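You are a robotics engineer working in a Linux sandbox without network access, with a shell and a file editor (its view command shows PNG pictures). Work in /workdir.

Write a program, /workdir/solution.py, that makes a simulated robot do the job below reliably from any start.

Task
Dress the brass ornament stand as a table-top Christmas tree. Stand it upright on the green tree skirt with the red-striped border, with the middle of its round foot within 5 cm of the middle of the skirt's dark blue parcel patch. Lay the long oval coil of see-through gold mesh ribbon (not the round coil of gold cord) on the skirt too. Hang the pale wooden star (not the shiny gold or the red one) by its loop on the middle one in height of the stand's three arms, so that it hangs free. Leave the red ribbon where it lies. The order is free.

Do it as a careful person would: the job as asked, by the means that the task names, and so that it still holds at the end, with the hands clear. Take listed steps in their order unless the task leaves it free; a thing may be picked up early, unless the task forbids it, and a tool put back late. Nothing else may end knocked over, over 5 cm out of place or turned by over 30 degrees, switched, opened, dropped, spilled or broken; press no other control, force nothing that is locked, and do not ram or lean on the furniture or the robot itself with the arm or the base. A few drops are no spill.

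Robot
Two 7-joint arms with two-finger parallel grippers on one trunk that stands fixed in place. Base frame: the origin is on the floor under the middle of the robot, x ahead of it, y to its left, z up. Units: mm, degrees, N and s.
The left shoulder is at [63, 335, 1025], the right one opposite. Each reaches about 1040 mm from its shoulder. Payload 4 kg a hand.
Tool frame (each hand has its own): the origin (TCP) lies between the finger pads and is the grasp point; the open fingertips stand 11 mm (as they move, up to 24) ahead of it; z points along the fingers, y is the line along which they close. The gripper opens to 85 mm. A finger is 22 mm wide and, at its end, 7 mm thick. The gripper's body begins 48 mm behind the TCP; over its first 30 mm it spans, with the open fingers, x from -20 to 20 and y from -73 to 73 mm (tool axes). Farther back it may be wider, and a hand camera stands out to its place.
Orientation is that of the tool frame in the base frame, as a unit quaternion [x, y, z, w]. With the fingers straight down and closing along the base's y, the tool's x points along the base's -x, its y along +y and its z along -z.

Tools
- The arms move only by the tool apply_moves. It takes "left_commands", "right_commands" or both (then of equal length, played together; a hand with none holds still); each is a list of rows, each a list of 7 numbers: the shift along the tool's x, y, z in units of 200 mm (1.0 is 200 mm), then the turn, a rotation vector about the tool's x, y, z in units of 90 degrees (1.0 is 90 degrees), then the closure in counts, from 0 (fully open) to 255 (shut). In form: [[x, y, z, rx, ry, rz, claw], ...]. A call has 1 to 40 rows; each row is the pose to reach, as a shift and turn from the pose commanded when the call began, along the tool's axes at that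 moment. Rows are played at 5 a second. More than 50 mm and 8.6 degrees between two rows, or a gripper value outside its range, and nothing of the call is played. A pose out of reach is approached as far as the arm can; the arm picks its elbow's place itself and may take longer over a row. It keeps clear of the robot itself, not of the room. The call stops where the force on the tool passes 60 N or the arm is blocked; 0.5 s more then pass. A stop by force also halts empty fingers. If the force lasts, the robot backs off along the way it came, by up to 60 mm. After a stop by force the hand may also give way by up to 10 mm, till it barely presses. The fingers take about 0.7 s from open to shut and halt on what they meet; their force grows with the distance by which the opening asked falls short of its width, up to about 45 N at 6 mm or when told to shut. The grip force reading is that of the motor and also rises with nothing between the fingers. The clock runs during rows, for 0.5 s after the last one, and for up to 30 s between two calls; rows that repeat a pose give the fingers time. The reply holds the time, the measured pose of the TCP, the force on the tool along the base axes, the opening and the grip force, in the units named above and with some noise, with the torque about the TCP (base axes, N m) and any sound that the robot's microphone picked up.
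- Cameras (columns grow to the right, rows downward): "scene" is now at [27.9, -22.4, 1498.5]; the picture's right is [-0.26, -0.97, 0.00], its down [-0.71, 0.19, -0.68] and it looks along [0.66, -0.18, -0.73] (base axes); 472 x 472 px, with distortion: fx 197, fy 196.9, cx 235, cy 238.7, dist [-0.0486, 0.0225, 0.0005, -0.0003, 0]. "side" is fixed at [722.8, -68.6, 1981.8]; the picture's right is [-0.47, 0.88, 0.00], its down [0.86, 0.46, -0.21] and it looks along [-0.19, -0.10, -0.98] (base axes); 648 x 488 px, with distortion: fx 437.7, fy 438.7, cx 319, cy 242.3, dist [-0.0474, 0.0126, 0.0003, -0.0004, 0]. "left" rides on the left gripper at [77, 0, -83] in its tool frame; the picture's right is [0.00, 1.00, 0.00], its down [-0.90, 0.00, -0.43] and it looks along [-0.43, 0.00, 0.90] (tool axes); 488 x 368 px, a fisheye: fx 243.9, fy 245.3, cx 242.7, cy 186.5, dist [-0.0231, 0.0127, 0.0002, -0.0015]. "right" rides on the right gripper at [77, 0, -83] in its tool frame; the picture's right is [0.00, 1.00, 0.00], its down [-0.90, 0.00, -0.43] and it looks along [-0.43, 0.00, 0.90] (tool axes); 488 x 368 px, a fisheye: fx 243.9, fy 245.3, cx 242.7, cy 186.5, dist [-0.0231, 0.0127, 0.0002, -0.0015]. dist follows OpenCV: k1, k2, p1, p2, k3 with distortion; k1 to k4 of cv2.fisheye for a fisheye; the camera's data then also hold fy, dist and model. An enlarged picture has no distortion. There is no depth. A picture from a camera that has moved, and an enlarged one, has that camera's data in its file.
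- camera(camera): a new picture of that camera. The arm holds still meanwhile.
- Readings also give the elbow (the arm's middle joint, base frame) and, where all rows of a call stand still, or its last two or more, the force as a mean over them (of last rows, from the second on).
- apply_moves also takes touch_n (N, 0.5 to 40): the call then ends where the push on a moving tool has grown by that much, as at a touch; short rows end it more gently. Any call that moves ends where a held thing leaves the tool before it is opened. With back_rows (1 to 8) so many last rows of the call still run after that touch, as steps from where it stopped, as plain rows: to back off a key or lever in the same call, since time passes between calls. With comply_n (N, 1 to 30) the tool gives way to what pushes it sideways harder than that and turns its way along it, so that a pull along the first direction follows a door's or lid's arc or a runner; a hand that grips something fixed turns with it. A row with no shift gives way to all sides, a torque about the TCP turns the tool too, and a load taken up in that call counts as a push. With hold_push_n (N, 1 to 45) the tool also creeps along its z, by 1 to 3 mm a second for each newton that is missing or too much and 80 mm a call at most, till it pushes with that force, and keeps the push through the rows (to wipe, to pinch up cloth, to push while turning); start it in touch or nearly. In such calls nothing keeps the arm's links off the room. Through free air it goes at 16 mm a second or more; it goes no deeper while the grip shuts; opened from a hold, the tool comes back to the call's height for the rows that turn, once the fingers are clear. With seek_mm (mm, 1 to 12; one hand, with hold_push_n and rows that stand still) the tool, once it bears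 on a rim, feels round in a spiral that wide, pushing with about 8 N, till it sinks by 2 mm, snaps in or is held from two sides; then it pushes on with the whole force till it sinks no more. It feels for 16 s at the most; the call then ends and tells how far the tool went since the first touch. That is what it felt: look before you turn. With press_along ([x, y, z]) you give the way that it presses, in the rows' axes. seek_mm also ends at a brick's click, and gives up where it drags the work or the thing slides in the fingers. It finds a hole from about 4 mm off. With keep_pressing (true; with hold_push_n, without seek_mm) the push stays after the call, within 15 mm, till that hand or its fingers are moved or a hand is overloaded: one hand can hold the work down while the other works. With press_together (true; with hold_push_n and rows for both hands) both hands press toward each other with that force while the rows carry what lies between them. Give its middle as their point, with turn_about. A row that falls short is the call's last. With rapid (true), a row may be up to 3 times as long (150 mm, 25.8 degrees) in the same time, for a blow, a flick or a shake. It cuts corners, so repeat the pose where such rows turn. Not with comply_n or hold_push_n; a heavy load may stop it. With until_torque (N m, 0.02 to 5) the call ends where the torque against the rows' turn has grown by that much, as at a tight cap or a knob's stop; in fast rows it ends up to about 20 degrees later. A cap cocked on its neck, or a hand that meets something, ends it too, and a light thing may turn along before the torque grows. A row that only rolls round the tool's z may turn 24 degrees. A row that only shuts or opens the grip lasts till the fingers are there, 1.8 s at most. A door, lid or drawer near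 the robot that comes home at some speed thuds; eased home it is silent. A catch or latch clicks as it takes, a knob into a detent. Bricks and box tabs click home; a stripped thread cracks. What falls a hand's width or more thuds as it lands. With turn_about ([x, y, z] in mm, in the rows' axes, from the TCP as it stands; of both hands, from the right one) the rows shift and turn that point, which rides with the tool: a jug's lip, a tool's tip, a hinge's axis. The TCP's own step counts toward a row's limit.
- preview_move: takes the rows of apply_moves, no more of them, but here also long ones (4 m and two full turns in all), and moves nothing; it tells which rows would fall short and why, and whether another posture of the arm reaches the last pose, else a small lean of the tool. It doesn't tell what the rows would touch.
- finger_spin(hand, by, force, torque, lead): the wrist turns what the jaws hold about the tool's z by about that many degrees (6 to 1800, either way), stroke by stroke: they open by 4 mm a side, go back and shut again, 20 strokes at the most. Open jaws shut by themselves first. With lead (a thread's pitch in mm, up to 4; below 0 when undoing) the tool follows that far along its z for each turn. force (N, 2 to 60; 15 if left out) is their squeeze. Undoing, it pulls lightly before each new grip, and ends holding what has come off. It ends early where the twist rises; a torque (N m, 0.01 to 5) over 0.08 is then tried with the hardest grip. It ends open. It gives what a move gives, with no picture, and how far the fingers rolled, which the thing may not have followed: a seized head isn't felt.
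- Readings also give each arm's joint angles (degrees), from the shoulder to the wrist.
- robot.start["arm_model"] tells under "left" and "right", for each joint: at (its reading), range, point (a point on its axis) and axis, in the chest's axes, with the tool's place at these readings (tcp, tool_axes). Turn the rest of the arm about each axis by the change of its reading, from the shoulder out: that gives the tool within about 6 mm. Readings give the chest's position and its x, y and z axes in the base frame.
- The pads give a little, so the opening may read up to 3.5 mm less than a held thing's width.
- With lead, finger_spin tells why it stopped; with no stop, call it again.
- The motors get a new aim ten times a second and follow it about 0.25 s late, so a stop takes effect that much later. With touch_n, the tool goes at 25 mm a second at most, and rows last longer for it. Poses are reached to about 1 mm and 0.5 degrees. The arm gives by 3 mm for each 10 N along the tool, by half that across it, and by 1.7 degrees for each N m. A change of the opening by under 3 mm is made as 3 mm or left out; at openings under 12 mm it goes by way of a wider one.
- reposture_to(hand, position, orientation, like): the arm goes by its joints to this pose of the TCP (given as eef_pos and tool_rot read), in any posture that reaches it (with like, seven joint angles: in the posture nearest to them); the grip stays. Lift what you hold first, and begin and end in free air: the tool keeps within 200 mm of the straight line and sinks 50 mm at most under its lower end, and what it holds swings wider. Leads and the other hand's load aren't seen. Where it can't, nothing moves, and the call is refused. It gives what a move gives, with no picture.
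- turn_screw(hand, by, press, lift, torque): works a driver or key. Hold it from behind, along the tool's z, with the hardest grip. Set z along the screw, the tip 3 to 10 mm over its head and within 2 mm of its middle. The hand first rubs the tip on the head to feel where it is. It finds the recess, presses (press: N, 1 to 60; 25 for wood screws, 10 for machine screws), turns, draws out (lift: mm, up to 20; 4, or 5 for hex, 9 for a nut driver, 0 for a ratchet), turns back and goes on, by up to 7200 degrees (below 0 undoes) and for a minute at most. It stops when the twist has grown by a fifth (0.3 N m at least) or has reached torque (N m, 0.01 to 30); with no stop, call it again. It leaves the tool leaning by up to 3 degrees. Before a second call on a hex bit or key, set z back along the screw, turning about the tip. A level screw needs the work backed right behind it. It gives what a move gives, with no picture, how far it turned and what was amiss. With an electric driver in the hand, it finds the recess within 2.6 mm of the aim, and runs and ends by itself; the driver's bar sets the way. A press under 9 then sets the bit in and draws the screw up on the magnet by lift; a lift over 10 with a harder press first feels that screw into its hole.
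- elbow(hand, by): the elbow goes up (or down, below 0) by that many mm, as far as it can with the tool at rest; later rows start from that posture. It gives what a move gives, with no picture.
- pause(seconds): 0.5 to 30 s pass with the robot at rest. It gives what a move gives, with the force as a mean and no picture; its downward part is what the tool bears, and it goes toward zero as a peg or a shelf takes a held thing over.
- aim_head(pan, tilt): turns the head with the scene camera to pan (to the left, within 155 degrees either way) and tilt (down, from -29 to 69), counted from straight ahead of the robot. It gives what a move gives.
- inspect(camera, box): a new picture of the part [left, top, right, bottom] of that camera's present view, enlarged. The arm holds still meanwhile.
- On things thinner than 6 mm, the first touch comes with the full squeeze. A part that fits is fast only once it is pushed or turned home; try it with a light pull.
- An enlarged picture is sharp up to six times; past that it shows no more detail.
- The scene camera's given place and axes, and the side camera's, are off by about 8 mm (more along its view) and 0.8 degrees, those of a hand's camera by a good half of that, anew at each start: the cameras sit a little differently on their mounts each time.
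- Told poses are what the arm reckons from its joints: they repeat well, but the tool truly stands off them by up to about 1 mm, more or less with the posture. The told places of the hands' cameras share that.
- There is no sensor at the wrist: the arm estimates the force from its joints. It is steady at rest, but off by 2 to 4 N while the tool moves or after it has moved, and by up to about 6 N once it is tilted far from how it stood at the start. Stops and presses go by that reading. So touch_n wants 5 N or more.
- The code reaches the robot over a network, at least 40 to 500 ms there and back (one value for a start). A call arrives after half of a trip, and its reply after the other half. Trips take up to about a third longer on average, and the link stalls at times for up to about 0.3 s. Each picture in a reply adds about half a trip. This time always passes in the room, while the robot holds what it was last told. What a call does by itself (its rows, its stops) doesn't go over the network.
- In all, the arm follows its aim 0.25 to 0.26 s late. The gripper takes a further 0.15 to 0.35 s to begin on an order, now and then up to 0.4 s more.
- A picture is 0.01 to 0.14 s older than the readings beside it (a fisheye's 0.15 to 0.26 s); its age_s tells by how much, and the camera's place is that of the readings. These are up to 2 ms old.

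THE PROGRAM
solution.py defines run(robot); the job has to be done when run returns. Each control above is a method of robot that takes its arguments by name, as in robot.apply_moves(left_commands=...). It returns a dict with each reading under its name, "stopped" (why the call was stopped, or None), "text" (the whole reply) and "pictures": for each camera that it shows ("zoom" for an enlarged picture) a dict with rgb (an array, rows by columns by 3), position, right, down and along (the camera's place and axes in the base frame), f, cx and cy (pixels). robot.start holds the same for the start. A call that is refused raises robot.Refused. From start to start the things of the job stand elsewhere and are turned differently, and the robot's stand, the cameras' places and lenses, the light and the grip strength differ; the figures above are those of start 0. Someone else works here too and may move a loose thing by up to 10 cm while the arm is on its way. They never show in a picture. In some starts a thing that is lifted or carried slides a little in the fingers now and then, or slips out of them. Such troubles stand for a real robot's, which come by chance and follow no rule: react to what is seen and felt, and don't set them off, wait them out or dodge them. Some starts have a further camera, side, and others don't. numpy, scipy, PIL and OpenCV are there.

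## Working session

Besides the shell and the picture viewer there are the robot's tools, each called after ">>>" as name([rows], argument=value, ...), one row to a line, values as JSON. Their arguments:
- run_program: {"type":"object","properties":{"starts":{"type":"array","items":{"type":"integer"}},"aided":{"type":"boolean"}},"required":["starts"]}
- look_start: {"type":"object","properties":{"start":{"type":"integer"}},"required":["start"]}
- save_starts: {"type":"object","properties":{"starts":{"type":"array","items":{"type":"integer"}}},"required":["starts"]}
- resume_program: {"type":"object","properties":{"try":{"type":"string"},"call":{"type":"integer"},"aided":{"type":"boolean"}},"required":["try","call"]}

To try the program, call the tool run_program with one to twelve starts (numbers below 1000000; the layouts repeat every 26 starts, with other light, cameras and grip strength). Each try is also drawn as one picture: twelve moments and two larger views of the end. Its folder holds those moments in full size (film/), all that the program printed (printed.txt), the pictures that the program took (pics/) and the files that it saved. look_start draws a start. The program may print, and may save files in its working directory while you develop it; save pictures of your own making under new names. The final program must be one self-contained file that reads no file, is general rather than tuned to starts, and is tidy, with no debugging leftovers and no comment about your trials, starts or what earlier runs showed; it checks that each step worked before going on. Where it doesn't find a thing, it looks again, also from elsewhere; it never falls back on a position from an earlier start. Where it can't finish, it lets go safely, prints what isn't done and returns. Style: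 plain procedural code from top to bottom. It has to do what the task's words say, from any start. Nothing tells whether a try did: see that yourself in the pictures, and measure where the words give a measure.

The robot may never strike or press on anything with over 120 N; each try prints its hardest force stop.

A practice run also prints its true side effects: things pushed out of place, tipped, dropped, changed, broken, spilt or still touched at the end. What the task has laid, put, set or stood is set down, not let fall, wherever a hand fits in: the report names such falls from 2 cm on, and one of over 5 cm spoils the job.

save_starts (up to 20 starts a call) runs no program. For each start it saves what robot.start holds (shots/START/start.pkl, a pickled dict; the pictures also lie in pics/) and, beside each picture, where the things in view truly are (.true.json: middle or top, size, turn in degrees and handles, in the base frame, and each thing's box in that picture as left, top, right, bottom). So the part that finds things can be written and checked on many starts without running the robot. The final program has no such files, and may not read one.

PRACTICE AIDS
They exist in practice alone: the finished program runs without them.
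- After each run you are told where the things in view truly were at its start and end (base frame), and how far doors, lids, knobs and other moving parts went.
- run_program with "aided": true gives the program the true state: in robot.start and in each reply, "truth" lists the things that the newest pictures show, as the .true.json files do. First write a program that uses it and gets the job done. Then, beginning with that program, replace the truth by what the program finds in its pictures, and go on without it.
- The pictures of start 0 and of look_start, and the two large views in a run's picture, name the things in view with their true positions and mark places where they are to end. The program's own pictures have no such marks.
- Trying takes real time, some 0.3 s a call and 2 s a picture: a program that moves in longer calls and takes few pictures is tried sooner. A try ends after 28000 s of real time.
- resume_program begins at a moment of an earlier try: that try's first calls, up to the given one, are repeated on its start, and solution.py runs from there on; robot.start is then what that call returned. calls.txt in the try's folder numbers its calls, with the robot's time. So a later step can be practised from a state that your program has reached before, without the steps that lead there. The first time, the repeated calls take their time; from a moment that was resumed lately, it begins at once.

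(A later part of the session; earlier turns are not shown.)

```bash
cd /workdir && md5sum solution.py dev/final_v18.py && ls sol sol_v18 && cat dev/build.sh && wc -l solution.py && grep -n "table\"\]\|\"table\"\|SKIRT_THICK\|\"patch\"" solution.py
```

```text
ce6c04a6bbef7726ee47ae91bee96f9b  solution.py
ce6c04a6bbef7726ee47ae91bee96f9b  dev/final_v18.py
sol:
p1_move.py
p2_see.py
p3_job.py

sol_v18:
p1_move.py
p2_see.py
p3_job.py
cd /workdir
if [ "$1" = final ]; then cat sol/p1_move.py sol/p2_see.py sol/p3_job.py > solution.py; else cat sol/p1_move.py sol/p2_see.py sol/p3_job.py dev/hooks.py dev/hooks2.py > solution.py; fi
python3 -m py_compile solution.py && wc -l solution.py
1264 solution.py
28:SKIRT_THICK, PATCH_HALVES = 10.0, np.array([46.0, 51.0, 0.0])
158:    gap = np.maximum(centres[..., 2] - world["table"] - SKIRT_THICK, shoulder(hand)[0] + 150 - centres[..., 0])
296:    gap = np.minimum(clearance(hand, q), np.maximum(farthest - tcp[:, 0], tcp[:, 2] - world["table"] - 280))
298:        loop, height = tcp + tool @ HELD_LOOP, tcp[:, 2] - world["table"]
300:        gap = np.minimum(gap, np.minimum(loop[:, 2] - world["table"] - COIL_HEIGHT, stand_distance(loop) - 20))
543:    xy = (world["patch"] if near is None else near)[:2] + grid(*[np.r_[-span[:0:-1], span]] * 2)
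545:    return np.c_[xy, world["table"] + SKIRT_THICK * (depth_in("skirt", xy) > 0)]
580:    rough, _ = best_poses(pictures, outline_of(spokes, fall_of("patch")), places, np.diag([20, 20, 25, 0])[:3], 10, levels=2)
581:    poses, scores = best_poses(pictures, outline_of(square, fall_of("patch")), with_bearings(rough, np.arange(0, 180, 10)),
585:    patch, table = poses[0, :3], poses[0, :3] - SKIRT_THICK * UP
785:    return go_to(robot, hand, *viewpoints(world["patch"] + 170 * UP, (-70, -62, -55), (8, 15), 600))
797:    world["table"], pictures = shoulder("left")[2] + 130, []   # until the table is seen, the hands keep high
879:    spots = world["patch"] + np.vstack([r * heading(np.arange(0.0, 360, 15)) for r in range(0, 25, 3)])
880:    best = world["patch"] + 15 * unit(world["patch"] * [1, 1, 0])
886:    return stand is not None and np.linalg.norm(stand[:2] - world["patch"][:2]) < 32 and np.linalg.norm(stand[4:]) < 3.5
1051:        shift_by(robot, "right", (world["table"] - height) * UP, speed=25, touch=6)
1053:    world["star"] = np.r_[tool_pose("right")[0][:2], world["table"], tool_bearing("right") - grasp[0], 0, 0]
1136:        world["star"] = np.r_[place[:2], world["table"], 0, 0, 0]
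1152:    return world["stand"][:3] if stand_is_placed() else world["patch"]
1161:    beside = np.r_[tree_place()[:2], world["patch"][2]] + (FOOT_RADIUS + COIL_OUTER + 16) * heading(bearing + 90)
1216:        world["coil"] = np.r_[(place - turned(pinch, bearing))[:2], world["patch"][2], bearing]
1238:            move(robot, hand, np.r_[tool_pose(hand)[0][:2], world["table"] + 20], speed=25, touch=7)
```

```bash
cd /workdir && sed -n 1,420p solution.py
```

```text
"""Dress the brass ornament stand as a table-top Christmas tree.

The right hand carries the stand onto the parcel patch, turning its middle arm to the right, while
the left hand's camera watches that it does not slide. The right hand then threads the wooden
star's loop over this arm. Last, the left hand swings the mesh ribbon round the stand and lays it
on the skirt's near side. Things are found by fitting their outlines to the hands' pictures.
Units are mm and degrees, in the robot's base frame unless a comment says otherwise.
"""
import cv2
import numpy as np
from scipy.spatial.transform import Rotation, Slerp

UP = np.array([0.0, 0.0, 1.0])
OPEN, SHUT = 0, 255
TRIES = 5

# The stand, from the middle of its foot's underside.
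FOOT_RADIUS, FOOT_RIM, POLE_RADIUS, STAND_HEIGHT, MIDDLE_ARM = 75.2, 6.2, 5.8, 385.0, 258.3
STAND_MASS = 1.07
STAND_ARMS = ((130.0, 199.0), (0.0, MIDDLE_ARM), (65.0, 329.0))   # bearing from the middle arm, height
ARM_RADIUS, ARM_LENGTH, ARM_TIP = 2.5, 100.0, (107.2, 7.2)   # the upturned tip: reach, rise
# The star, from its middle, with x toward the loop.
STAR_POINT, STAR_NOTCH, STAR_THICK, LOOP_AT, LOOP_RADIUS, LOOP_WIRE = 41.7, 18.6, 8.0, 60.5, 19.0, 0.8
LOOP_ROOM = LOOP_RADIUS - LOOP_WIRE - ARM_RADIUS   # how far an arm inside the loop can be from its middle
# The ribbon's coil: half the length of its straight part, the outer radius of its ends, its height.
COIL_STRAIGHT, COIL_OUTER, COIL_HEIGHT = 150.0, 59.0, 63.0
# The skirt's thickness, and half the sides of its parcel patch.
SKIRT_THICK, PATCH_HALVES = 10.0, np.array([46.0, 51.0, 0.0])

# A hand, in its tool frame: the camera's place, the open fingertips' lead, and balls that cover it.
CAMERA_AT, FINGERTIP = np.array([77.0, 0.0, -83.0]), 10.5
HAND_BALLS = np.array([[0, 0, -250, 52], [0, 0, -200, 48], [0, 0, -150, 46], [0, 0, -110, 44], [50, 28, -165, 30],
                       [50, -28, -165, 30], [80, 0, -97, 27], [0, 48, -62, 28], [0, -48, -62, 28],
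                       [0, 48, -25, 20], [0, -48, -25, 20], [0, 46, 3, 12], [0, -46, 3, 12]], float)
GRIPPER_BALLS = 9   # so many of them, the last ones, make up the gripper and its camera
# An arm's mass (kg), lumped at its elbow, wrist and tool, and the most torque (N m) under which its shoulder still lifts.
ARM_MASSES, SHOULDER_TORQUE = np.array([7.9, 6.0, 1.15]), 86.0
# To be hung, the star is held between one point and the opposite side: the hand's turn, and the loop in the tool frame.
HELD_TURN, HELD_LOOP = 18.0, np.array([57.5, 14.7, 8.0])

now = {}     # the latest readings, each hand's grip order and the arms' geometry
world = {}   # what has been seen: the table's height and the places of the things


# ---------------------------------------------------------------- geometry and kinematics

def heading(bearing):
    a = np.radians(bearing)
    return np.stack([np.cos(a), np.sin(a), np.zeros_like(a)], -1)


def bearing_of(v):
    return np.degrees(np.arctan2(v[..., 1], v[..., 0]))


def wrap(angle):
    return (angle + 180.0) % 360.0 - 180.0


def turned(v, angle):
    return v[0] * heading(angle) + v[1] * heading(angle + 90) + v[2] * UP


def unit(v):
    return v / (np.linalg.norm(v, axis=-1, keepdims=True) + 1e-12)


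def aim(bearing, dip, roll=0.0):
    """Tool axes with the fingers along a bearing, dipped below level, and the camera on top but for a roll."""
    ahead, dip = heading(bearing), np.radians(dip)[..., None]
    z = ahead * np.cos(dip) - UP * np.sin(dip)
    x = ahead * np.sin(dip) + UP * np.cos(dip)
    return np.stack([x, np.cross(z, x), z], -1) @ Rotation.from_euler("z", roll, degrees=True).as_matrix()


def axes_of(poses):
    """The axes of a thing at poses: x, y, z, bearing and, for a thing that may lean, a level rotation vector (x, y)."""
    rot = Rotation.from_rotvec(poses[..., 3:4] * UP, degrees=True)
    if poses.shape[-1] > 4:
        rot = Rotation.from_rotvec(poses[..., 4:] @ np.eye(2, 3), degrees=True) * rot
    return rot.as_matrix()


def placed(points, poses):
    """A thing's own points, for rows of its poses."""
    return (points.reshape(-1, 3) @ axes_of(poses).transpose(0, 2, 1) + poses[:, None, :3]).reshape(len(poses), *points.shape)


def segment_distance(points, a, b):
    t = np.clip(((points - a) * (b - a)).sum(-1) / (((b - a) ** 2).sum(-1) + 1e-9), 0, 1)
    return np.linalg.norm(points - a - t[..., None] * (b - a), axis=-1)


def learn_arms(start):
    axes, origin = np.array(start["chest axes"], float).T, np.array(start["chest position"], float)
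    for hand, m in start["arm_model"].items():
        u, _, vt = np.linalg.svd(axes @ np.array(m["tool_axes"]).T)
        now[hand + " arm"] = dict(at=np.array(m["at"]), range=np.array(m["range"]), rot=u @ vt,
                                  axis=unit(np.array(m["axis"]) @ axes.T), tcp=axes @ m["tcp"] + origin,
                                  point=np.array(m["point"]) @ axes.T + origin)


def shoulder(hand):
    return now[hand + " arm"]["point"][1]


def forward(hand, q):
    """Tool places, tool axes, joint places and joint axes for rows of joint angles."""
    arm, q = now[hand + " arm"], np.atleast_2d(q)
    rot, shift, points, axes = np.tile(np.eye(3), (len(q), 1, 1)), np.zeros((len(q), 3)), [], []
    for i in range(7):
        points.append(rot @ arm["point"][i] + shift)
        axes.append(rot @ arm["axis"][i])
        k, a = np.cross(np.eye(3), arm["axis"][i]), np.radians(q[:, i] - arm["at"][i])[:, None, None]
        rot = rot @ (np.eye(3) + np.sin(a) * k + (1 - np.cos(a)) * (k @ k))
        shift = points[-1] - rot @ arm["point"][i]
    return rot @ arm["tcp"] + shift, rot @ arm["rot"], np.stack(points, 1), np.stack(axes, 1)


def inverse(hand, q, place, rot, steps):
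    """Least joint motion from q toward tool poses, as the arm itself moves; tells which got there."""
    q = np.array(np.atleast_2d(q), float)
    for step in range(steps + 1):
        tcp, tool, points, axes = forward(hand, q)
        turn = Rotation.from_matrix(rot @ tool.transpose(0, 2, 1)).as_rotvec()
        error = np.concatenate([(place - tcp) / 1000, turn], 1)
        if step == steps:
            return q, np.linalg.norm(error, axis=1) < 3e-3
        jac = np.concatenate([np.cross(axes, tcp[:, None] - points) / 1000, axes], 2)
        dq = np.degrees(jac @ np.linalg.solve(jac.transpose(0, 2, 1) @ jac + 1e-5 * np.eye(6), error[..., None]))[..., 0]
        q += dq * np.minimum(1, 20 / (np.abs(dq).max(1, keepdims=True) + 1e-9))


def slack(hand, q):
    """Degrees left to the nearest joint limit, to a stretched elbow or to a straight wrist."""
    low, high = now[hand + " arm"]["range"].T
    room = np.minimum(q - low, high - q).min(-1)
    return np.minimum(np.minimum(room, q[..., 3] - 15), np.abs(q[..., 5]))


def strain(hand, q, load):
    """The torque (N m) that the arm's weight and a load (kg) put on the shoulder's lifting joint."""
    tcp, _, points, axes = forward(hand, q)
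    levers = np.stack([points[:, 3], points[:, 5], tcp], -1) - points[:, 1, :, None]
    return 9.81e-3 * np.abs((np.cross(levers @ (ARM_MASSES + [0, 0, load]), UP) * axes[:, 1]).sum(-1))


def arm_balls(hand, q):
    tcp, tool, points, _ = forward(hand, q)
    links = [points[:, a] + t * (points[:, b] - points[:, a]) for a, b in ((1, 3), (3, 5)) for t in (0.25, 0.5, 0.75, 1)]
    hand_balls = tcp[:, None] + HAND_BALLS[:, :3] @ tool.transpose(0, 2, 1)
    return np.concatenate([np.stack(links, 1), hand_balls], 1), np.r_[[62.0] * len(links), HAND_BALLS[:, 3]]


def clearance(hand, q, near_stand=False, near_ground=False):
    """Least gap between an arm and the table top, the coil, the robot and the stand, but for what the hand works at."""
    centres, radii = arm_balls(hand, q)
    gap = np.maximum(centres[..., 2] - world["table"] - SKIRT_THICK, shoulder(hand)[0] + 150 - centres[..., 0])
    if world.get("coil") is not None:
        above = centres[..., 2] - world["coil"][2] - COIL_HEIGHT
        gap = np.minimum(gap, np.maximum(coil_distance(world["coil"], centres), above))
    if near_ground:
        gap[:, -GRIPPER_BALLS:] = np.inf
    gap = np.minimum(gap, np.hypot(centres[..., 0], centres[..., 1]) - 110)
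    plate = np.abs(centres - (shoulder("left") + shoulder("right")) / 2 + [60, 0, 160]) - [130, 440, 30]
    gap = np.minimum(gap, np.linalg.norm(np.maximum(plate, 0), axis=-1))
    other = "left" if hand == "right" else "right"
    others, other_radii = arm_balls(other, joints(other))
    gap = np.minimum(gap, (np.linalg.norm(centres[:, :, None] - others[0], axis=-1) - other_radii).min(-1) - 20)
    if world.get("stand") is not None and not near_stand:
        gap = np.minimum(gap, stand_distance(centres))
    return (gap - radii).min(-1)


def depth_in(name, places):
    """How far places lie inside the outline of the table's top or of the skirt."""
    corners = world[name]
    inward = unit(np.roll(corners, -1, axis=0) - corners) @ [[0, 1], [-1, 0]]
    return (places[..., :2] @ inward.T - (corners * inward).sum(1)).min(-1)


def coil_axis(coil):
    half = COIL_STRAIGHT * heading(coil[3])
    return coil[:3] - half, coil[:3] + half


def coil_distance(coil, places):
    """How far places lie outside a coil (x, y, z, bearing), seen from above."""
    return segment_distance(places[..., :2], *(end[:2] for end in coil_axis(coil))) - COIL_OUTER


def stand_rods(poses):
    """The pole, the arms and their tips as (end, end, radius), for rows of the stand's poses."""
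    rods = [(40 * UP, (STAND_HEIGHT - 10) * UP, POLE_RADIUS)]
    for bearing, height in STAND_ARMS:
        root, bend, tip = (turned([out, 0, height + up], bearing) for out, up in ((POLE_RADIUS, 0), (ARM_LENGTH, 0), ARM_TIP))
        rods += [(root, bend, ARM_RADIUS), (bend, tip, ARM_RADIUS)]
    ends = placed(np.array([rod[:2] for rod in rods]), poses)
    return [(ends[:, k, 0], ends[:, k, 1], rod[2]) for k, rod in enumerate(rods)]


def stand_distance(places):
    return np.min([segment_distance(places, a[0], b[0]) - radius for a, b, radius in stand_rods(world["stand"][None])], axis=0)


def postures(hand, places, rots, each=24):
    """Elbow-up postures that reach tool poses, with the number of the pose that each one reaches."""
    places, rots = np.reshape(places, (-1, 3)), np.reshape(rots, (-1, 3, 3))
    index = np.repeat(np.arange(len(places)), each)
    wrist = places - 310 * rots[:, :, 2] - shoulder(hand)
    q = np.random.default_rng(0).uniform(-1, 1, (len(index), 7)) * [30, 20, 50, 20, 140, 90, 120] + [0, 45, 0, 90, 0, 0, 0]
    q[:, 0] += (bearing_of(wrist) * np.sign(now[hand + " arm"]["axis"][0, 2]))[index] + 0.6 * q[:, 2]
    q, reached = inverse(hand, q, places[index], rots[index], 25)
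    q = wrap(q)
    good = reached & (slack(hand, q) > 4) & (np.abs(q[:, 2]) < 85) & (q[:, 1] > -35) & (np.abs(q[:, 0]) < 140)
    return q[good], index[good]


def rehearse(hand, q, route, dip, roll=0.0, load=0.0, near_stand=True):
    """Follow straight tool paths (place, bearing; one or a row each) from postures q; gives the ease of each.

    The ease is the least of the joints' slack, the arm's clearance and the shoulder's spare strength on the way.
    """
    ease, ones = slack(hand, q), np.ones(len(q))
    for (p0, b0), (p1, b1) in zip(route, route[1:]) if len(q) else ():
        count = int(max(1, np.max(np.linalg.norm(p1 - p0, axis=-1)) / 45, np.max(np.abs(b1 - b0)) / 9))
        for t in np.arange(1, count + 1) / count:
            before, (q, reached) = q, inverse(hand, q, p0 + t * (p1 - p0), aim((b0 + t * (b1 - b0)) * ones, dip, roll), 3)
            reached &= (q[:, 5] * before[:, 5] > 0) & (np.abs(q - before).max(1) < 30)
            gap = clearance(hand, q, near_stand, near_ground=True) + (15 if near_stand else -10)
            spare = 4 * (SHOULDER_TORQUE - strain(hand, q, load))
            ease = np.where(reached, np.min([ease, slack(hand, q), gap, spare], axis=0), -90)
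    return ease


# ---------------------------------------------------------------- moving

def keep(reply):
    now.update(reply)
    return reply


def joints(hand):
    return np.array(now[hand + "_joint angles"], float)


def tool_pose(hand):
    return np.array(now[hand + "_eef_pos"], float), Rotation.from_quat(now[hand + "_tool_rot"]).as_matrix()


def glide(robot, hand, poses, speed=150.0, touch=None):
    """Take the tool along straight lines through poses, easing in and out; tells whether it got through."""
    places, rots = (np.array(part) for part in zip(tool_pose(hand), *poses))
    rots = Rotation.from_matrix(rots)
    lengths, turns = np.linalg.norm(np.diff(places, axis=0), axis=1), (rots[:-1].inv() * rots[1:]).magnitude()
    marks = np.cumsum(np.r_[0, np.maximum(7.5 * lengths / speed, np.degrees(turns) / 4.5) + 1e-3])
    t = np.linspace(0, 1, int(max(np.ceil(marks[-1]), 2)) + 1)[1:]
    t = np.minimum(t * t * (3 - 2 * t), 1) * marks[-1]
    path, attitudes = np.stack([np.interp(t, marks, c) for c in places.T], 1), Slerp(marks, rots)(t)
    for first in range(0, len(t), 40):
        here, axes = tool_pose(hand)
        shifts = (path[first:first + 40] - here) @ axes / 200
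        spins = (Rotation.from_matrix(axes.T) * attitudes[first:first + 40]).as_rotvec(degrees=True) / 90
        rows = [[*shift, *spin, now[hand + " grip"]] for shift, spin in zip(shifts.tolist(), spins.tolist())]
        if keep(robot.apply_moves(**{hand + "_commands": rows}, **({"touch_n": touch} if touch else {})))["stopped"]:
            return False
        if np.linalg.norm(tool_pose(hand)[0] - path[:first + 40][-1]) > 6:
            return False
    return True


def move(robot, hand, place, rot=None, speed=150.0, touch=None):
    return glide(robot, hand, [(place, tool_pose(hand)[1] if rot is None else rot)], speed, touch)


def shift_by(robot, hand, shift, speed=150.0, touch=None):
    return move(robot, hand, tool_pose(hand)[0] + shift, speed=speed, touch=touch)


def set_grip(robot, hand, closure):
    """Open or shut the fingers; gives the opening that they come to."""
    now[hand + " grip"] = closure
    keep(robot.apply_moves(**{hand + "_commands": [[0, 0, 0, 0, 0, 0, closure]] * 3}))
    return now[hand + "_opening"]


def holds_star():
    return 55 < now["right_opening"] < 82


def route_gaps(hand, starts, ends, carrying, farthest):
    """The clearances along joint-space lines. Beyond the farthest x, things of no concern may stand."""
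    t = np.linspace(0, 1, 17)[1:, None, None]
    q = (starts + t * (ends - starts)).reshape(-1, 7)
    tcp, tool, _, _ = forward(hand, q)
    gap = np.minimum(clearance(hand, q), np.maximum(farthest - tcp[:, 0], tcp[:, 2] - world["table"] - 280))
    if carrying:   # the star is to stay low, clear of the stand, and the farther from the table's edge the higher it is
        loop, height = tcp + tool @ HELD_LOOP, tcp[:, 2] - world["table"]
        gap = np.minimum(gap, np.minimum(depth_in("top", tcp) - np.maximum(height - 100, 0), 380 - height))
        gap = np.minimum(gap, np.minimum(loop[:, 2] - world["table"] - COIL_HEIGHT, stand_distance(loop) - 20))
    return gap.reshape(16, -1)


def plan_route(hand, goal, carrying):
    """The cost of a way to a posture through free air, and its postures, last first."""
    start, rng = joints(hand), np.random.default_rng(1)
    low, high = now[hand + " arm"]["range"].T
    blend = start + rng.uniform(0, 1, (300, 1)) * (goal - start)
    spread = rng.uniform(0.1, 1, (300, 1)) * rng.normal(size=(300, 7)) * [30, 25, 30, 25, 40, 40, 30]
    vias = np.vstack([(start + goal) / 2, np.clip(blend + spread - [0, 8, 0, 0, 0, 0, 0], low + 10, high - 10)])
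    ends = np.array([start, goal])
    farthest, cost, least = forward(hand, ends)[0][:, 0].max() + 90, 0, np.inf
    for leg in ((start, vias), (vias, goal)):
        gaps = route_gaps(hand, *leg, carrying, farthest)
        cost += np.linalg.norm(leg[1] - leg[0], axis=1) * (1 + np.mean((np.maximum(120 - gaps, 0) / 50) ** 2, axis=0))
        least = np.minimum(least, gaps.min(0))
    needed = min(25, route_gaps(hand, ends, ends, carrying, farthest).min() - 4)
    cost[0] *= 0.85
    cost = np.where(least < min(needed, 5), np.inf, cost + 30 * np.maximum(needed - least, 0))
    best = np.argmin(cost)
    return cost[best], [goal] if best == 0 else [goal, vias[best]]


def travel(robot, hand, goals, merits=(0.0,), carrying=False):
    """Take the arm by its joints to one of some postures, weighing their merits against the ways there."""
    goals, merits, routes = np.reshape(goals, (-1, 7)), np.array(merits, float), []
    while len(routes) < 3 and merits.max(initial=-np.inf) > -np.inf:
        best = np.argmax(merits)
        cost, way = plan_route(hand, goals[best], carrying)
        routes.append((0.04 * cost - merits[best], way))
        merits[np.abs(goals - goals[best]).max(1) < 60] = -np.inf
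    cost, pending = min(routes, key=lambda route: route[0], default=(np.inf, []))
    while pending and cost < np.inf:
        start, q = joints(hand), pending[-1]
        reach = np.abs(q - start).max()
        if reach < 60:
            tcp, tool, _, _ = forward(hand, q)
            try:
                reply = robot.reposture_to(hand=hand, position=tcp[0].tolist(), like=q.tolist(),
                                           orientation=Rotation.from_matrix(tool[0]).as_quat().tolist())
                if keep(reply)["stopped"] or carrying and not holds_star():
                    return False
                pending.pop()
                continue
            except robot.Refused:
                if reach < 12:
                    return False
        pending.append((start + q) / 2)
    return cost < np.inf


def comfort(hand, q):
    return np.minimum(slack(hand, q), 30) - 0.2 * np.abs(q[:, 2]) - 0.04 * np.abs(q - joints(hand)).sum(1)


def go_to(robot, hand, places, rots, carrying=False):
    """Take the hand to whichever of some poses it reaches in a near and comfortable posture."""
    q, _ = postures(hand, places, rots, each=80 if np.ndim(places) == 1 else 14)
    gaps = clearance(hand, q) if len(q) else np.zeros(0)
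    return travel(robot, hand, q, np.where(gaps > 10, comfort(hand, q) + 0.6 * np.minimum(gaps, 100), -np.inf), carrying)


# ---------------------------------------------------------------- pictures

def project(picture, points):
    """The pixel places of points, in a fisheye picture or an enlarged one."""
    x, y, z = np.moveaxis((points - picture["position"]).astype(np.float32) @ picture["axes"], -1, 0)
    if picture.get("model") == "fisheye":
        r = np.hypot(x, y) + 1e-6
        angle = np.arctan2(r, z)
        scale = angle * np.polyval(np.float32([*picture["dist"][::-1], 1]), angle * angle) / r
    else:
        scale = 1 / np.maximum(z, 1)
    return np.stack([picture["cx"] + picture["f"] * scale * x, picture["cy"] + picture.get("fy", picture["f"]) * scale * y], -1)


def reframed(picture, origin, axes):
    """The picture with its camera's place and axes given in another frame."""
    return dict(picture, position=(picture["position"] - origin) @ axes, axes=np.float32(axes.T @ picture["axes"]))


def soften(layer, sigma):
    return cv2.GaussianBlur(layer, (0, 0), sigma) if sigma else layer


def edge_layer(rgb):
    """Each pixel's edge strength against its surroundings, as a vector along twice the edge's normal angle."""
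    lab = soften(cv2.cvtColor(rgb / np.float32(255), cv2.COLOR_RGB2Lab), 0.7)
    gx, gy = cv2.Sobel(lab, -1, 1, 0), cv2.Sobel(lab, -1, 0, 1)
    vector = np.stack([(gx * gx - gy * gy).sum(2), 2 * (gx * gy).sum(2)], -1)
    strength = np.sqrt(np.linalg.norm(vector, axis=2)) + 1e-3
    return vector / (strength * (soften(strength, 3) + np.median(strength)))[..., None]


def free_view(picture, tcp, rot, opening):
    """Which pixels show the room, and neither the gripper nor the lens's rim."""
    rows, columns = np.indices(picture["rgb"].shape[:2])
    x, y = (columns - picture["cx"]) / picture["f"], (rows - picture["cy"]) / picture["f"]
    r = np.hypot(x, y) + 1e-6
    angle = r if picture.get("model") == "fisheye" else np.arctan(r)
    sight = np.stack([x, y, r / np.tan(angle)], -1) @ picture["axes"].T @ rot
    eye, free = (picture["position"] - tcp) @ rot, angle < 1.05
    tip = FINGERTIP + 13 * np.sqrt(max(1 - opening / 85, 0))
    for level in (-11, 0, 12):
        _, across, ahead = np.moveaxis(eye + sight * ((level - eye[0]) / np.minimum(sight[..., :1], -1e-3)), -1, 0)
        outward = np.abs(across) - opening / 2
        free &= (ahead > -28) & ((outward < -2) | (ahead > tip + 2 - np.clip(1.5 * (outward - 9), 0, 27)))
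    return free


def develop(picture, hand):
    """Set a hand's picture at its camera's true place and add the layers that the finders work on."""
    tcp, rot = tool_pose(hand)
    picture = dict(picture, axes=np.float32([picture["right"], picture["down"], picture["along"]]).T, edges=edge_layer(picture["rgb"]))
    if picture.get("model") == "fisheye" and now[hand + "_opening"] > 84.5:
        calibrate(hand, picture)
    picture["position"] = tcp + rot @ now.get(hand + " camera", CAMERA_AT)
    free = free_view(picture, tcp, rot, now[hand + "_opening"])
    red, green, blue = np.moveaxis(np.log(soften(np.float32(picture["rgb"]), 1) + 6), -1, 0)
    tint = np.stack([green, red - green, green - blue], -1)
```

```bash
cd /workdir && sed -n 420,860p solution.py
```

```text
    tint = np.stack([green, red - green, green - blue], -1)
    bright = free & (green > np.percentile(green[free], 55))
    light, redness, yellowness = np.moveaxis(tint - np.median(tint[bright], axis=0), -1, 0)   # against the table's wood

    def near(value, middle, width):
        return np.exp(-((value - middle) / width) ** 4)

    felt = near(redness, -0.27, 0.16) * near(yellowness, 0.2, 0.25) * (light < -0.3)
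    layers = dict(free=1, patch=near(redness, -0.1, 0.2) * near(yellowness, -0.45, 0.3) * (light < -0.6) - felt,
                  skirt=felt + (redness > 0.25) * (yellowness < 0),
                  gold=np.clip(yellowness / 0.25 - 0.3, 0, 1) * near(redness, 0.25 * yellowness, 0.17),
                  wood=near(redness, 0.03, 0.18) * near(yellowness, 0.1, 0.28) * (light > -0.5))
    picture.update({name: np.float32(layer * free) for name, layer in layers.items()}, edges=picture["edges"] * free[..., None])
    return picture


def sample(picture, name, pixels, sigma=0.0):
    """A layer's values at rows of pixel places, blurred by about so many pixels."""
    sigma = 1.5 ** round(np.log(sigma) / np.log(1.5)) if sigma > 0.6 else 0
    if (name, sigma) not in picture:
        layer = soften(picture[name], sigma)
        picture[name, sigma] = layer - soften(layer, 2.5 * sigma + 4) if name == "edges" else layer
    return cv2.remap(picture[name, sigma], np.float32(np.clip(pixels, -9, 9999)), None, cv2.INTER_LINEAR)


# ---------------------------------------------------------------- fitting outlines

def grid(*axes):
    return np.stack(np.meshgrid(*axes, indexing="ij"), -1).reshape(-1, len(axes)).astype(float)


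def strokes(corners, count):
    """A chain of lines cut into strokes, so many to a line; a stroke is a pair of points."""
    corners, t = np.asarray(corners, float), np.arange(count)[:, None, None] / count + [[0], [1 / count]]
    return (corners[:-1, None, None] + t * np.diff(corners, axis=0)[:, None, None]).reshape(-1, 2, 3)


def ring(radius, count, centre):
    return strokes(centre + radius * heading(np.linspace(0, 360, count + 1)), 1)


def edge_evidence(picture, ends, blur):
    """How well edges run along strokes."""
    a, b = np.moveaxis(project(picture, ends), 2, 0)
    (dx, dy), vector = np.moveaxis(b - a, -1, 0), sample(picture, "edges", (a + b) / 2, blur)
    return (vector[..., 0] * (dy * dy - dx * dx) - 2 * vector[..., 1] * dx * dy) / (dx * dx + dy * dy + 1), (a + b) / 2


def fall_of(layer):
    """The evidence that strokes lead from where a layer is strong to where it is weak."""
    def evidence(picture, ends, blur):
        a, b = np.moveaxis(project(picture, ends), 2, 0)
        return sample(picture, layer, a, blur) - sample(picture, layer, b, blur), b
    return evidence


def scores_of(pictures, evidence, poses, blur=0.0):
    """The mean evidence for a thing at each of some poses; what the pictures do not show counts against it by half."""
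    total, shown = np.zeros((2, len(poses)))
    for picture in pictures:
        sigma = blur * picture["f"] / np.linalg.norm(np.median(poses[:, :3], axis=0) - picture["position"])
        for part in (slice(first, first + 1000) for first in range(0, len(poses), 1000)):
            values, pixels = evidence(picture, poses[part], sigma)
            free = sample(picture, "free", pixels)
            total[part] += (values * free).mean(1)
            shown[part] += free.mean(1)
    return 2 * total / (shown + len(pictures))


def widened(rows, width):
    return np.pad(np.array(rows, float), ((0, 0), (0, width - len(rows[0]))))


def best_poses(pictures, evidence, poses, steps, blur, count=5, levels=5):
    """The poses that fit best, the best first, and their scores.

    The best few of the given poses climb, along the step vectors, in ever finer steps and sharper pictures.
    """
    steps, scores, best = widened(steps, poses.shape[1]), scores_of(pictures, evidence, poses, blur), []
    for _ in range(min(count, len(poses))):
        best.append(poses[np.argmax(scores)])
        scores[(np.abs(poses - best[-1]) <= 1.5 * np.abs(steps).max(0))[:, np.any(steps, axis=0)].all(1)] -= 9
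    best, moves = np.array(best), grid(*[(0, -1, 1)] * len(steps)) @ steps
    for scale in np.repeat(0.5 ** np.arange(1, levels + 1), 2):
        trials = best[:, None] + scale * moves
        scores = scores_of(pictures, evidence, trials.reshape(-1, poses.shape[1]), blur * scale).reshape(len(best), -1)
        best, scores = trials[np.arange(len(best)), scores.argmax(1)], scores.max(1)
    return best[np.argsort(-scores)], -np.sort(-scores)


def best_leaning(pictures, evidence, poses, steps, most, step, count):
    """As best_poses, for a thing that may lean so far from these poses."""
    leans = np.arange(-most, most + step / 2, step)
    poses = (widened(poses, 6)[:, None] + grid(*[[0]] * 4, leans, leans)).reshape(-1, 6)
    return best_poses(pictures, evidence, poses, np.vstack([widened(steps, 6), step * np.eye(6)[4:]]), 2, count)


def accepted(poses, scores, least):
    return poses[0] if scores[0] >= least else None


def outline_of(ends, evidence=edge_evidence):
    """The evidence for a level thing with these strokes."""
    return lambda picture, poses, blur: evidence(picture, placed(ends, poses), blur)


def calibrate(hand, picture):
    """Find the camera's true place on its hand from the open finger pads in all its pictures so far."""
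    pad = np.concatenate([strokes([[11, 44, 6], [11, 44, -26.6]], 12), strokes([[11, 49.1, 6], [11, 49.1, -26.6]], 12),
                          strokes([[11, 44, 7.7], [11, 49.1, 7.7]], 3), strokes([[11, 44, -26.6], [11, 49.1, -26.6]], 3),
                          strokes([[9, 42.5, -26.6], [-10.5, 42.5, -26.6], [-10.5, 42.5, 4]], 8),
                          strokes([[-6.5, 42.5, FINGERTIP], [7, 42.5, FINGERTIP]], 5)])
    pads = np.concatenate([pad, pad * [1, -1, 1]])
    now[hand + " edges"] = now.get(hand + " edges", 0) + picture["edges"]
    view = reframed(picture, picture["position"], tool_pose(hand)[1])
    view.update(edges=now[hand + " edges"], free=np.ones(picture["rgb"].shape[:2], np.float32))
    places = CAMERA_AT + grid(np.arange(-14, 15, 2), np.arange(-14, 15, 2), np.arange(-21, 22, 3))
    now[hand + " camera"] = -best_poses([view], outline_of(pads), with_bearings(-places, [0]), 2.5 * np.eye(4)[:3], 0.9)[0][0, :3]


def table_places(near, step):
    """Places on the table or the skirt: those round a last known place, or else all."""
    span = np.arange(0, 900 if near is None else 135, step)
    xy = (world["patch"] if near is None else near)[:2] + grid(*[np.r_[-span[:0:-1], span]] * 2)
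    xy = xy[depth_in("top", xy) > 0]
    return np.c_[xy, world["table"] + SKIRT_THICK * (depth_in("skirt", xy) > 0)]


def with_bearings(places, bearings):
    rows = np.repeat(places, len(bearings), axis=0)
    return np.c_[rows[:, :3], np.tile(bearings, len(places)), rows[:, 4:]]


def free_steps(picture, pose, step, turn):
    """Step vectors across and along the line of sight, and round the upright."""
    sight = unit(pose[:3] - picture["position"])
    across = unit(np.cross(sight, picture["axes"][:, 1]))
    return np.block([[step * np.array([across, np.cross(sight, across), 3 * sight]), np.zeros((3, 1))], [0, 0, 0, turn]])


# ---------------------------------------------------------------- finding the things

def trace(pictures, names, middle):
    """The convex outline of the largest level area round a place that is coloured as in these layers."""
    span = np.arange(-900, 901, 5)
    ground = (middle + grid(span, span, [0])).reshape(len(span), len(span), 3)
    votes = sum(sample(p, name, project(p, ground)) for p in pictures for name in names)
    shown = sum(sample(p, "free", project(p, ground)) for p in pictures)
    area = cv2.morphologyEx(np.uint8(votes > 0.5 * shown + 0.1), cv2.MORPH_CLOSE, np.ones((3, 3)))
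    _, labels, sizes, _ = cv2.connectedComponentsWithStats(cv2.morphologyEx(area, cv2.MORPH_OPEN, np.ones((3, 3))))
    largest = labels == 1 + np.argmax(sizes[1:, cv2.CC_STAT_AREA])
    return np.float64(cv2.convexHull(np.float32(ground[largest][:, :2]))[:, 0])


def find_skirt(pictures):
    """Find the parcel patch from several sides, and so the table's height; then trace the skirt and the table."""
    corners = np.array([[1, 1, 0], [-1, 1, 0], [-1, -1, 0], [1, -1, 0], [1, 1, 0]])
    square = np.stack([strokes(corners * (PATCH_HALVES + offset), 8).mean(1) for offset in (-5, 5)], 1)
    spokes = np.stack([radius * heading(np.arange(0.0, 360, 30)) for radius in (38, 90)], 1)
    places = grid(np.arange(300, 1050, 20), np.arange(-600, 600, 20), np.arange(-500, 0, 25) + shoulder("left")[2], [0])
    rough, _ = best_poses(pictures, outline_of(spokes, fall_of("patch")), places, np.diag([20, 20, 25, 0])[:3], 10, levels=2)
    poses, scores = best_poses(pictures, outline_of(square, fall_of("patch")), with_bearings(rough, np.arange(0, 180, 10)),
                               np.diag([10, 10, 12, 10]), 8)
    if scores[0] < 0.65:
        return False
    patch, table = poses[0, :3], poses[0, :3] - SKIRT_THICK * UP
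    world.update(patch=patch, table=table[2], skirt=trace(pictures, ["skirt"], patch), top=trace(pictures, ["skirt", "wood"], table))
    return True


def coil_evidence(picture, poses, blur):
    """How the gold tint falls across the coil's silhouette: its lower rim toward the camera, its upper rim away from it."""
    bearings = np.r_[np.linspace(-75, 75, 7), [90] * 7, np.linspace(105, 255, 7), [270] * 7]
    middles = (COIL_STRAIGHT - 8) * np.r_[[1] * 7, np.linspace(1, -1, 7), [-1] * 7, np.linspace(-1, 1, 7)][:, None] * heading(0.0)
    inner, outer = (placed(middles + (COIL_OUTER + offset) * heading(bearings), poses) for offset in (-22, 2))
    rise = COIL_HEIGHT * UP * (((outer - inner) * (picture["position"] - inner)).sum(-1, keepdims=True) < 0)
    inner, outer = project(picture, inner + rise), project(picture, outer + rise)
    return sample(picture, "gold", inner, blur) - sample(picture, "gold", outer, blur), inner


def find_coil(pictures, near=None):
    """The coil's middle and the bearing of its long axis, away from the robot."""
    poses = with_bearings(table_places(near, 20), np.arange(-90, 90, 7.5))
    poses, scores = best_poses(pictures, coil_evidence, poses, np.diag([20, 20, 0, 7.5])[[0, 1, 3]], 14, levels=3)
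    return accepted(poses, scores, 0.48)


def coil_is_under(pictures, coil, side):
    """Whether the view from above the wall on one side shows the coil's other wall and far bend where expected."""
    along, bend = np.arange(100, COIL_STRAIGHT + 1, 10), heading(np.arange(-60.0, 61, 15))
    mesh = np.r_[grid(along, [-50 * side], [25, 45]), [COIL_STRAIGHT, 0, 35] + 42 * bend]
    bare = np.r_[grid(along, [-5 * side], [0]), grid(along, [-90 * side], [COIL_HEIGHT]), [COIL_STRAIGHT, 0, COIL_HEIGHT] + 75 * bend]
    return scores_of(pictures, outline_of(np.stack([mesh, bare], 1), fall_of("gold")), coil[None], 3)[0] > 0.3


def rod_edges(rods, counts, eye):
    """Strokes along both edges of the silhouettes of rods, so many to an edge."""
    edges = []
    for (a, b, radius), count in zip(rods, counts):
        along = a[:, None, None] + (b - a)[:, None, None] * strokes([0 * UP, UP], count)[..., 2:]
        side = radius * unit(np.cross(b - a, a - eye))[:, None, None]
        edges += [along + side, along - side]
    return np.concatenate(edges, 1)


def stand_outline(foot_count=36, rod_counts=(20, 7, 1, 7, 1, 7, 1)):
    """The evidence for the stand, from so many strokes round its foot and along each of its rods."""
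    def evidence(picture, poses, blur):
        foot = placed(ring(FOOT_RADIUS, foot_count, FOOT_RIM * UP), poses)
        return edge_evidence(picture, np.concatenate([foot, rod_edges(stand_rods(poses), rod_counts, picture["position"])], 1), blur)
    return evidence


def best_posts(pictures, near, lean=()):
    """The places where the stand's foot and pole fit best."""
    places, evidence = with_bearings(table_places(near, 6), [0 if near is None else near[3]]), stand_outline(18, [7])
    places = np.c_[places, np.tile(lean, (len(places), 1))]
    posts, _ = best_poses(pictures, evidence, places, np.diag([6, 6, 0, 0])[:2], 3, count=10, levels=2)
    return best_poses(pictures, evidence, posts, free_steps(pictures[0], posts[0], 3, 0)[:3], 2, count=3, levels=4)


def find_post(pictures, near):
    """The stand's place from its foot and pole alone, with its bearing and lean as last seen."""
    return accepted(*best_posts(pictures, near, near[4:]), 0.41)


def find_stand(pictures, near=None):
    """The middle of the stand's underside, the bearing of its middle arm and, if it does not stand level, its lean."""
    posts, bearings = best_posts(pictures, near)[0], np.arange(0, 360, 2)
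    steps = free_steps(pictures[0], posts[0], 3, 4)
    poses, scores = best_poses(pictures, stand_outline(), with_bearings(posts, bearings), steps, 3, count=10)
    if scores[0] < (0.36 if near is None else 0.46):
        posts = best_leaning(pictures, stand_outline(18, [7]), posts, steps[:3], 12, 1.5, 4)[0][:2]
        posts = (posts[:, None] + np.arange(-3, 4)[:, None] * widened(steps, 6)[2] / 3).reshape(-1, 6)
        leaning, better = best_leaning(pictures, stand_outline(), with_bearings(posts, bearings), steps, 1.5, 1.5, 10)
        if better[0] > scores[0] + 0.08:
            poses, scores = leaning, better - 0.06
    return accepted(poses, scores, 0.3 if near is None else 0.38)


def find_held_stand(pictures, near):
    """The pose of the stand in the other hand: about as expected, or lower."""
    steps = np.array([free_steps(pictures[-1], near, 3, 0)[0], [0, 0, 3, 0], [0, 0, 0, 4]])
    poses = near + grid(np.arange(-6, 7), np.arange(-38, 7), np.arange(-1, 2)) @ steps
    return accepted(*best_poses(pictures[-1:], stand_outline(), poses, steps, 3, levels=3), 0.25)


def find_arms(pictures, near):
    """The stand's pose made exact from its arms, seen along the middle one."""
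    def evidence(picture, poses, blur):
        rods = [(poses[:, :3] + 220 * UP, poses[:, :3] + 350 * UP, POLE_RADIUS), *stand_rods(poses)[1:]]
        return edge_evidence(picture, rod_edges(rods, [8, 7, 1, 8, 3, 8, 2], picture["position"]), blur)

    steps = np.array([[*2 * heading(near[3] + 90), -1.2], [0, 0, 0, 1.2], [0, 0, 2, 0], [*4 * heading(near[3]), 0]])
    poses = near[:4] + grid(np.arange(-5, 6), np.arange(-7, 8), np.arange(-6, 7), [0]) @ steps
    return accepted(*best_poses(pictures[-1:], evidence, poses, steps, 1.2, count=8, levels=4), 0.39)


def star_outline(count):
    """The evidence for the star's upper face, from so many strokes to a side; seen edge-on, any line would fit it."""
    face = strokes(np.resize([STAR_POINT, STAR_NOTCH], 11)[:, None] * heading(np.arange(11) * 36.0) + STAR_THICK * UP, count)

    def evidence(picture, poses, blur):
        values, pixels = edge_evidence(picture, placed(face, poses), blur)
        facing = (axes_of(poses)[:, :, 2] * unit(picture["position"] - poses[:, :3])).sum(1, keepdims=True)
        return values * np.clip(3 * facing, 0, 1), pixels
    return evidence


def loop_outline(centre):
    return outline_of(np.concatenate([ring(LOOP_RADIUS + side * LOOP_WIRE, 24, centre) for side in (-1, 1)]))


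def wooden(pictures, places):
    """Those of some places round which the pictures show the colour of pale wood."""
    spots = np.array_split(places[:, None] + np.r_[0 * UP[None], 14 * heading(np.arange(0.0, 360, 60))] + STAR_THICK * UP, 4)
    wood, shown = (sum(np.concatenate([sample(p, name, project(p, part)) for part in spots]).mean(1) for p in pictures)
                   for name in ("wood", "free"))
    return places[wood > 0.6 * shown + 0.2]


def best_upright_stars(pictures, places):
    """The poses that fit best for a star that stands on its edge, with its face toward the camera."""
    facing = bearing_of(pictures[0]["position"] - places.mean(0)) + np.arange(-75, 76, 15)
    leans = np.vstack([tilt * heading(facing + 90)[:, :2] for tilt in (60, 85)])
    poses = (widened(with_bearings(places, np.arange(0, 72, 12)), 6)[:, None] + np.pad(leans, ((0, 0), (4, 0)))).reshape(-1, 6)
    steps = np.vstack([widened(free_steps(pictures[-1], places.mean(0), 4, 12), 6), 14 * np.eye(6)[4:]])
    poses, _ = best_poses(pictures[-1:], star_outline(2), poses, steps, 2.5, count=20, levels=2)
    return best_poses(pictures, star_outline(4), poses, steps / 2, 1.5, count=4)


def find_star(pictures, near=None):
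    """The middle of the wooden star's underside, the bearing of its loop, and how it leans."""
    ground = table_places(near, 5)
    places = wooden(pictures, ground) if near is None else np.vstack([ground, ground + 25 * UP, ground + 55 * UP])
    if not len(places):
        return None
    poses, _ = best_poses(pictures, star_outline(2), with_bearings(places, np.arange(0, 72, 12)),
                          np.diag([5, 5, 0, 12])[[0, 1, 3]], 2.5, count=12, levels=2)
    steps = free_steps(pictures[-1], poses[0], 2.5, 5)
    poses, scores = best_poses(pictures, star_outline(4), poses, steps, 1.5, count=8)
    if near is not None:
        leaning, better = best_leaning(pictures, star_outline(4), poses[:1], steps, 30, 10, 4)
        if np.hypot(*leaning[0, 4:]) > 5 and better[0] > 1.05 * scores[0]:
            poses, scores = leaning, better
    if near is not None and scores[0] < 0.75:
        upright, better = best_upright_stars(pictures, ground + 32 * UP)
        if better[0] > 1.05 * scores[0]:
            poses, scores = upright, better
    poses = widened(poses[:1], 6) + grid([0], [0], [0], np.arange(0, 360, 72), [0], [0])
    loops = scores_of(pictures, loop_outline([LOOP_AT, 0, STAR_THICK / 2]), poses, 0.7)
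    return accepted(poses[np.argsort(-loops)], scores, 0.35 if near is None else 0.55)


def find_held_loop(pictures, near):
    """The middle of the held star's loop in the right hand's tool frame; where it is expected, less evidence will do."""
    view = reframed(pictures[-1], *tool_pose("right"))
    poses = with_bearings(HELD_LOOP + grid(np.arange(-32, 21, 2), np.arange(-24, 25, 2), np.arange(-30, 21, 5)), [0])
    poses, scores = best_poses([view], loop_outline(0 * UP), poses, free_steps(view, HELD_LOOP, 2, 0)[:3], 1.2)
    return accepted(poses[:, :3], scores, 0.25 if np.linalg.norm(poses[0, :3] - near) < 5 else 0.36)


def find_hung_star(pictures, stand):
    """The star's pose under the middle arm, in axes up, across and outward, from where its loop lets it hang."""
    axes = np.stack([UP, heading(stand[3] - 90), heading(stand[3])], 1)
    origin = stand[:3] + (MIDDLE_ARM - LOOP_ROOM - LOOP_AT) * UP
    poses = grid(np.arange(-9, 10, 3), np.arange(-15, 16, 3), np.arange(15, 106, 6), np.arange(-12, 13, 6))
    views = [reframed(picture, origin, axes) for picture in pictures]
    return accepted(*best_poses(views, star_outline(4), poses, np.diag([3, 3, 6, 6]), 2), 0.43)


# ---------------------------------------------------------------- looking round

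# For each thing: its finder, the height of its middle, the radius to enlarge, and the camera's distance and dips.
SIGHTS = {"stand": (find_stand, 170, 270, 480, (30, 40, 50)), "coil": (find_coil, 30, 0, 450, (35, 45, 55)),
          "star": (find_star, 0, 140, 280, (60, 75, 90))}


def snap(robot, hand, around=None, radius=0.0):
    """A hand's picture, and with it an enlarged one of the ball round a point if that gains detail."""
    pictures = [develop(keep(robot.camera(camera=hand))["pictures"][hand], hand)]
    if radius:
        whole = pictures[0]
        half = whole["f"] * np.arctan2(radius, np.linalg.norm(around - whole["position"]))
        box = np.clip(project(whole, around) + [[-half], [half]], 0, np.array(whole["rgb"].shape[1::-1]) - 1).astype(int)
        if half < 150 and min(box[1] - box[0]) > 1.2 * half:
            pictures.append(develop(keep(robot.inspect(camera=hand, box=box.ravel().tolist()))["pictures"]["zoom"], hand))
    return pictures


def viewpoints(target, bearings, dips, distance):
    """Tool poses from which the hand's camera sees a point from a distance, clear of the fingers."""
    bearings, dips = grid(bearings, dips).T
    rots = aim(bearings, dips)
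    return target - distance * aim(bearings, dips + 14)[:, :, 2] - rots @ CAMERA_AT, rots


def tool_bearing(hand):
    return bearing_of(tool_pose(hand)[1][:, 1]) + 90


def park(robot, hand):
    """Take a hand out of the way; from there the left one's camera sees the patch and the table beyond it."""
    if hand == "right":
        return go_to(robot, hand, shoulder(hand) + [250, -250, 180], aim(-25.0, 70.0))
    return go_to(robot, hand, *viewpoints(world["patch"] + 170 * UP, (-70, -62, -55), (8, 15), 600))


def survey_from(robot, hand, inward):
    """A picture of the table from high up, so far from the hand's shoulder toward the other."""
    place = shoulder(hand) + [330, -inward * np.sign(shoulder(hand)[1]), 215]
    go_to(robot, hand, np.tile(place, (3, 1)), aim(np.zeros(3), np.array([50.0, 55, 60])))
    return snap(robot, hand)


def survey(robot):
    """Raise the hands and find the table, the skirt and, where they show, the other things."""
    world["table"], pictures = shoulder("left")[2] + 130, []   # until the table is seen, the hands keep high
    for hand in ("right", "left"):
        shift_by(robot, hand, max(shoulder(hand)[2] + 200 - tool_pose(hand)[0][2], 1) * UP)
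    for spread in (0, 60, -60):
        for hand, inward in (("right", -80), ("left", -30), ("left", 170), ("right", 120)):
            pictures += survey_from(robot, hand, inward + spread)
        if find_skirt(pictures):
            world.update({name: sight[0](pictures) for name, sight in SIGHTS.items()})
            return True
    return False


def apart(a, b):
    """How far two poses differ, in mm and degrees; a half turn does not count, as the coil looks the same after one."""
    return np.inf if a is None or b is None else np.linalg.norm(a[:2] - b[:2]) + abs(wrap(2 * (a[3] - b[3]))) / 2


def note(name, found):
    """Keep a thing's pose if it was found; gives how far that is from its last pose."""
    last, world[name] = world[name], world[name] if found is None else found
    return apart(last, found)


def glance(robot, hand, name):
    """Look for a thing round its last place from where the hand is; gives how far off that place it is."""
    finder, middle, radius, _, _ = SIGHTS[name]
    return note(name, finder(snap(robot, hand, world[name][:3] + middle * UP, radius), world[name]))


def locate(robot, hand, name):
    """Look at a thing from near by; if it is not there, look from lower down and other sides, then over the whole table."""
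    finder, middle, _, distance, dips = SIGHTS[name]
    last, tried = world[name], []
    for inward in (None, None, None, 150, None, -50, 330, None):
        if inward is not None:
            note(name, finder(survey_from(robot, hand, inward)))
        if world[name] is None:
            continue
        target = world[name][:3] + middle * UP
        bearings = bearing_of(target - shoulder(hand)) + np.arange(-90, 91, 15)
        if name == "coil":   # the mesh shows well only from across its length
            bearings = bearings[np.abs(wrap(2 * (bearings - world["coil"][3]))) > 100]
        others = [b for b in bearings if all(abs(wrap(b - t)) > 25 for t in tried[-2:])]
        go_to(robot, hand, *viewpoints(target, others or bearings, (30, 40) if tried and inward is None else dips, distance))
        tried.append(tool_bearing(hand))
        off = glance(robot, hand, name)
        if off < 40 or off < np.inf and glance(robot, hand, name) < 15:
            return True
    world[name] = last
    return False


# ---------------------------------------------------------------- the stand

POLE_GRIP, POLE_DIP, POLE_LIFT = 85.0, 22.0, 38.0     # where the hand takes the pole, its dip, and how far it lifts
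HANG_DIP, HANG_START, HANG_REACH = 5.0, 150.0, 70.0   # the hand's dip, and the loop's first and last distance from the pole
ARM_BEARINGS = np.arange(245.0, 276, 5)               # with the middle arm to the right, no arm is in the ribbon's way


def hang_pose(stand, reach, loop=HELD_LOOP):
    """The tool pose that puts the held loop round the middle arm's line, so far from the pole."""
    rot = aim(stand[..., 3] + 180, HANG_DIP, -HELD_TURN)
    centre = stand[..., :3] + (MIDDLE_ARM + ARM_TIP[1] / 2) * UP + reach * heading(stand[..., 3])
    return centre - rot @ loop, rot
```

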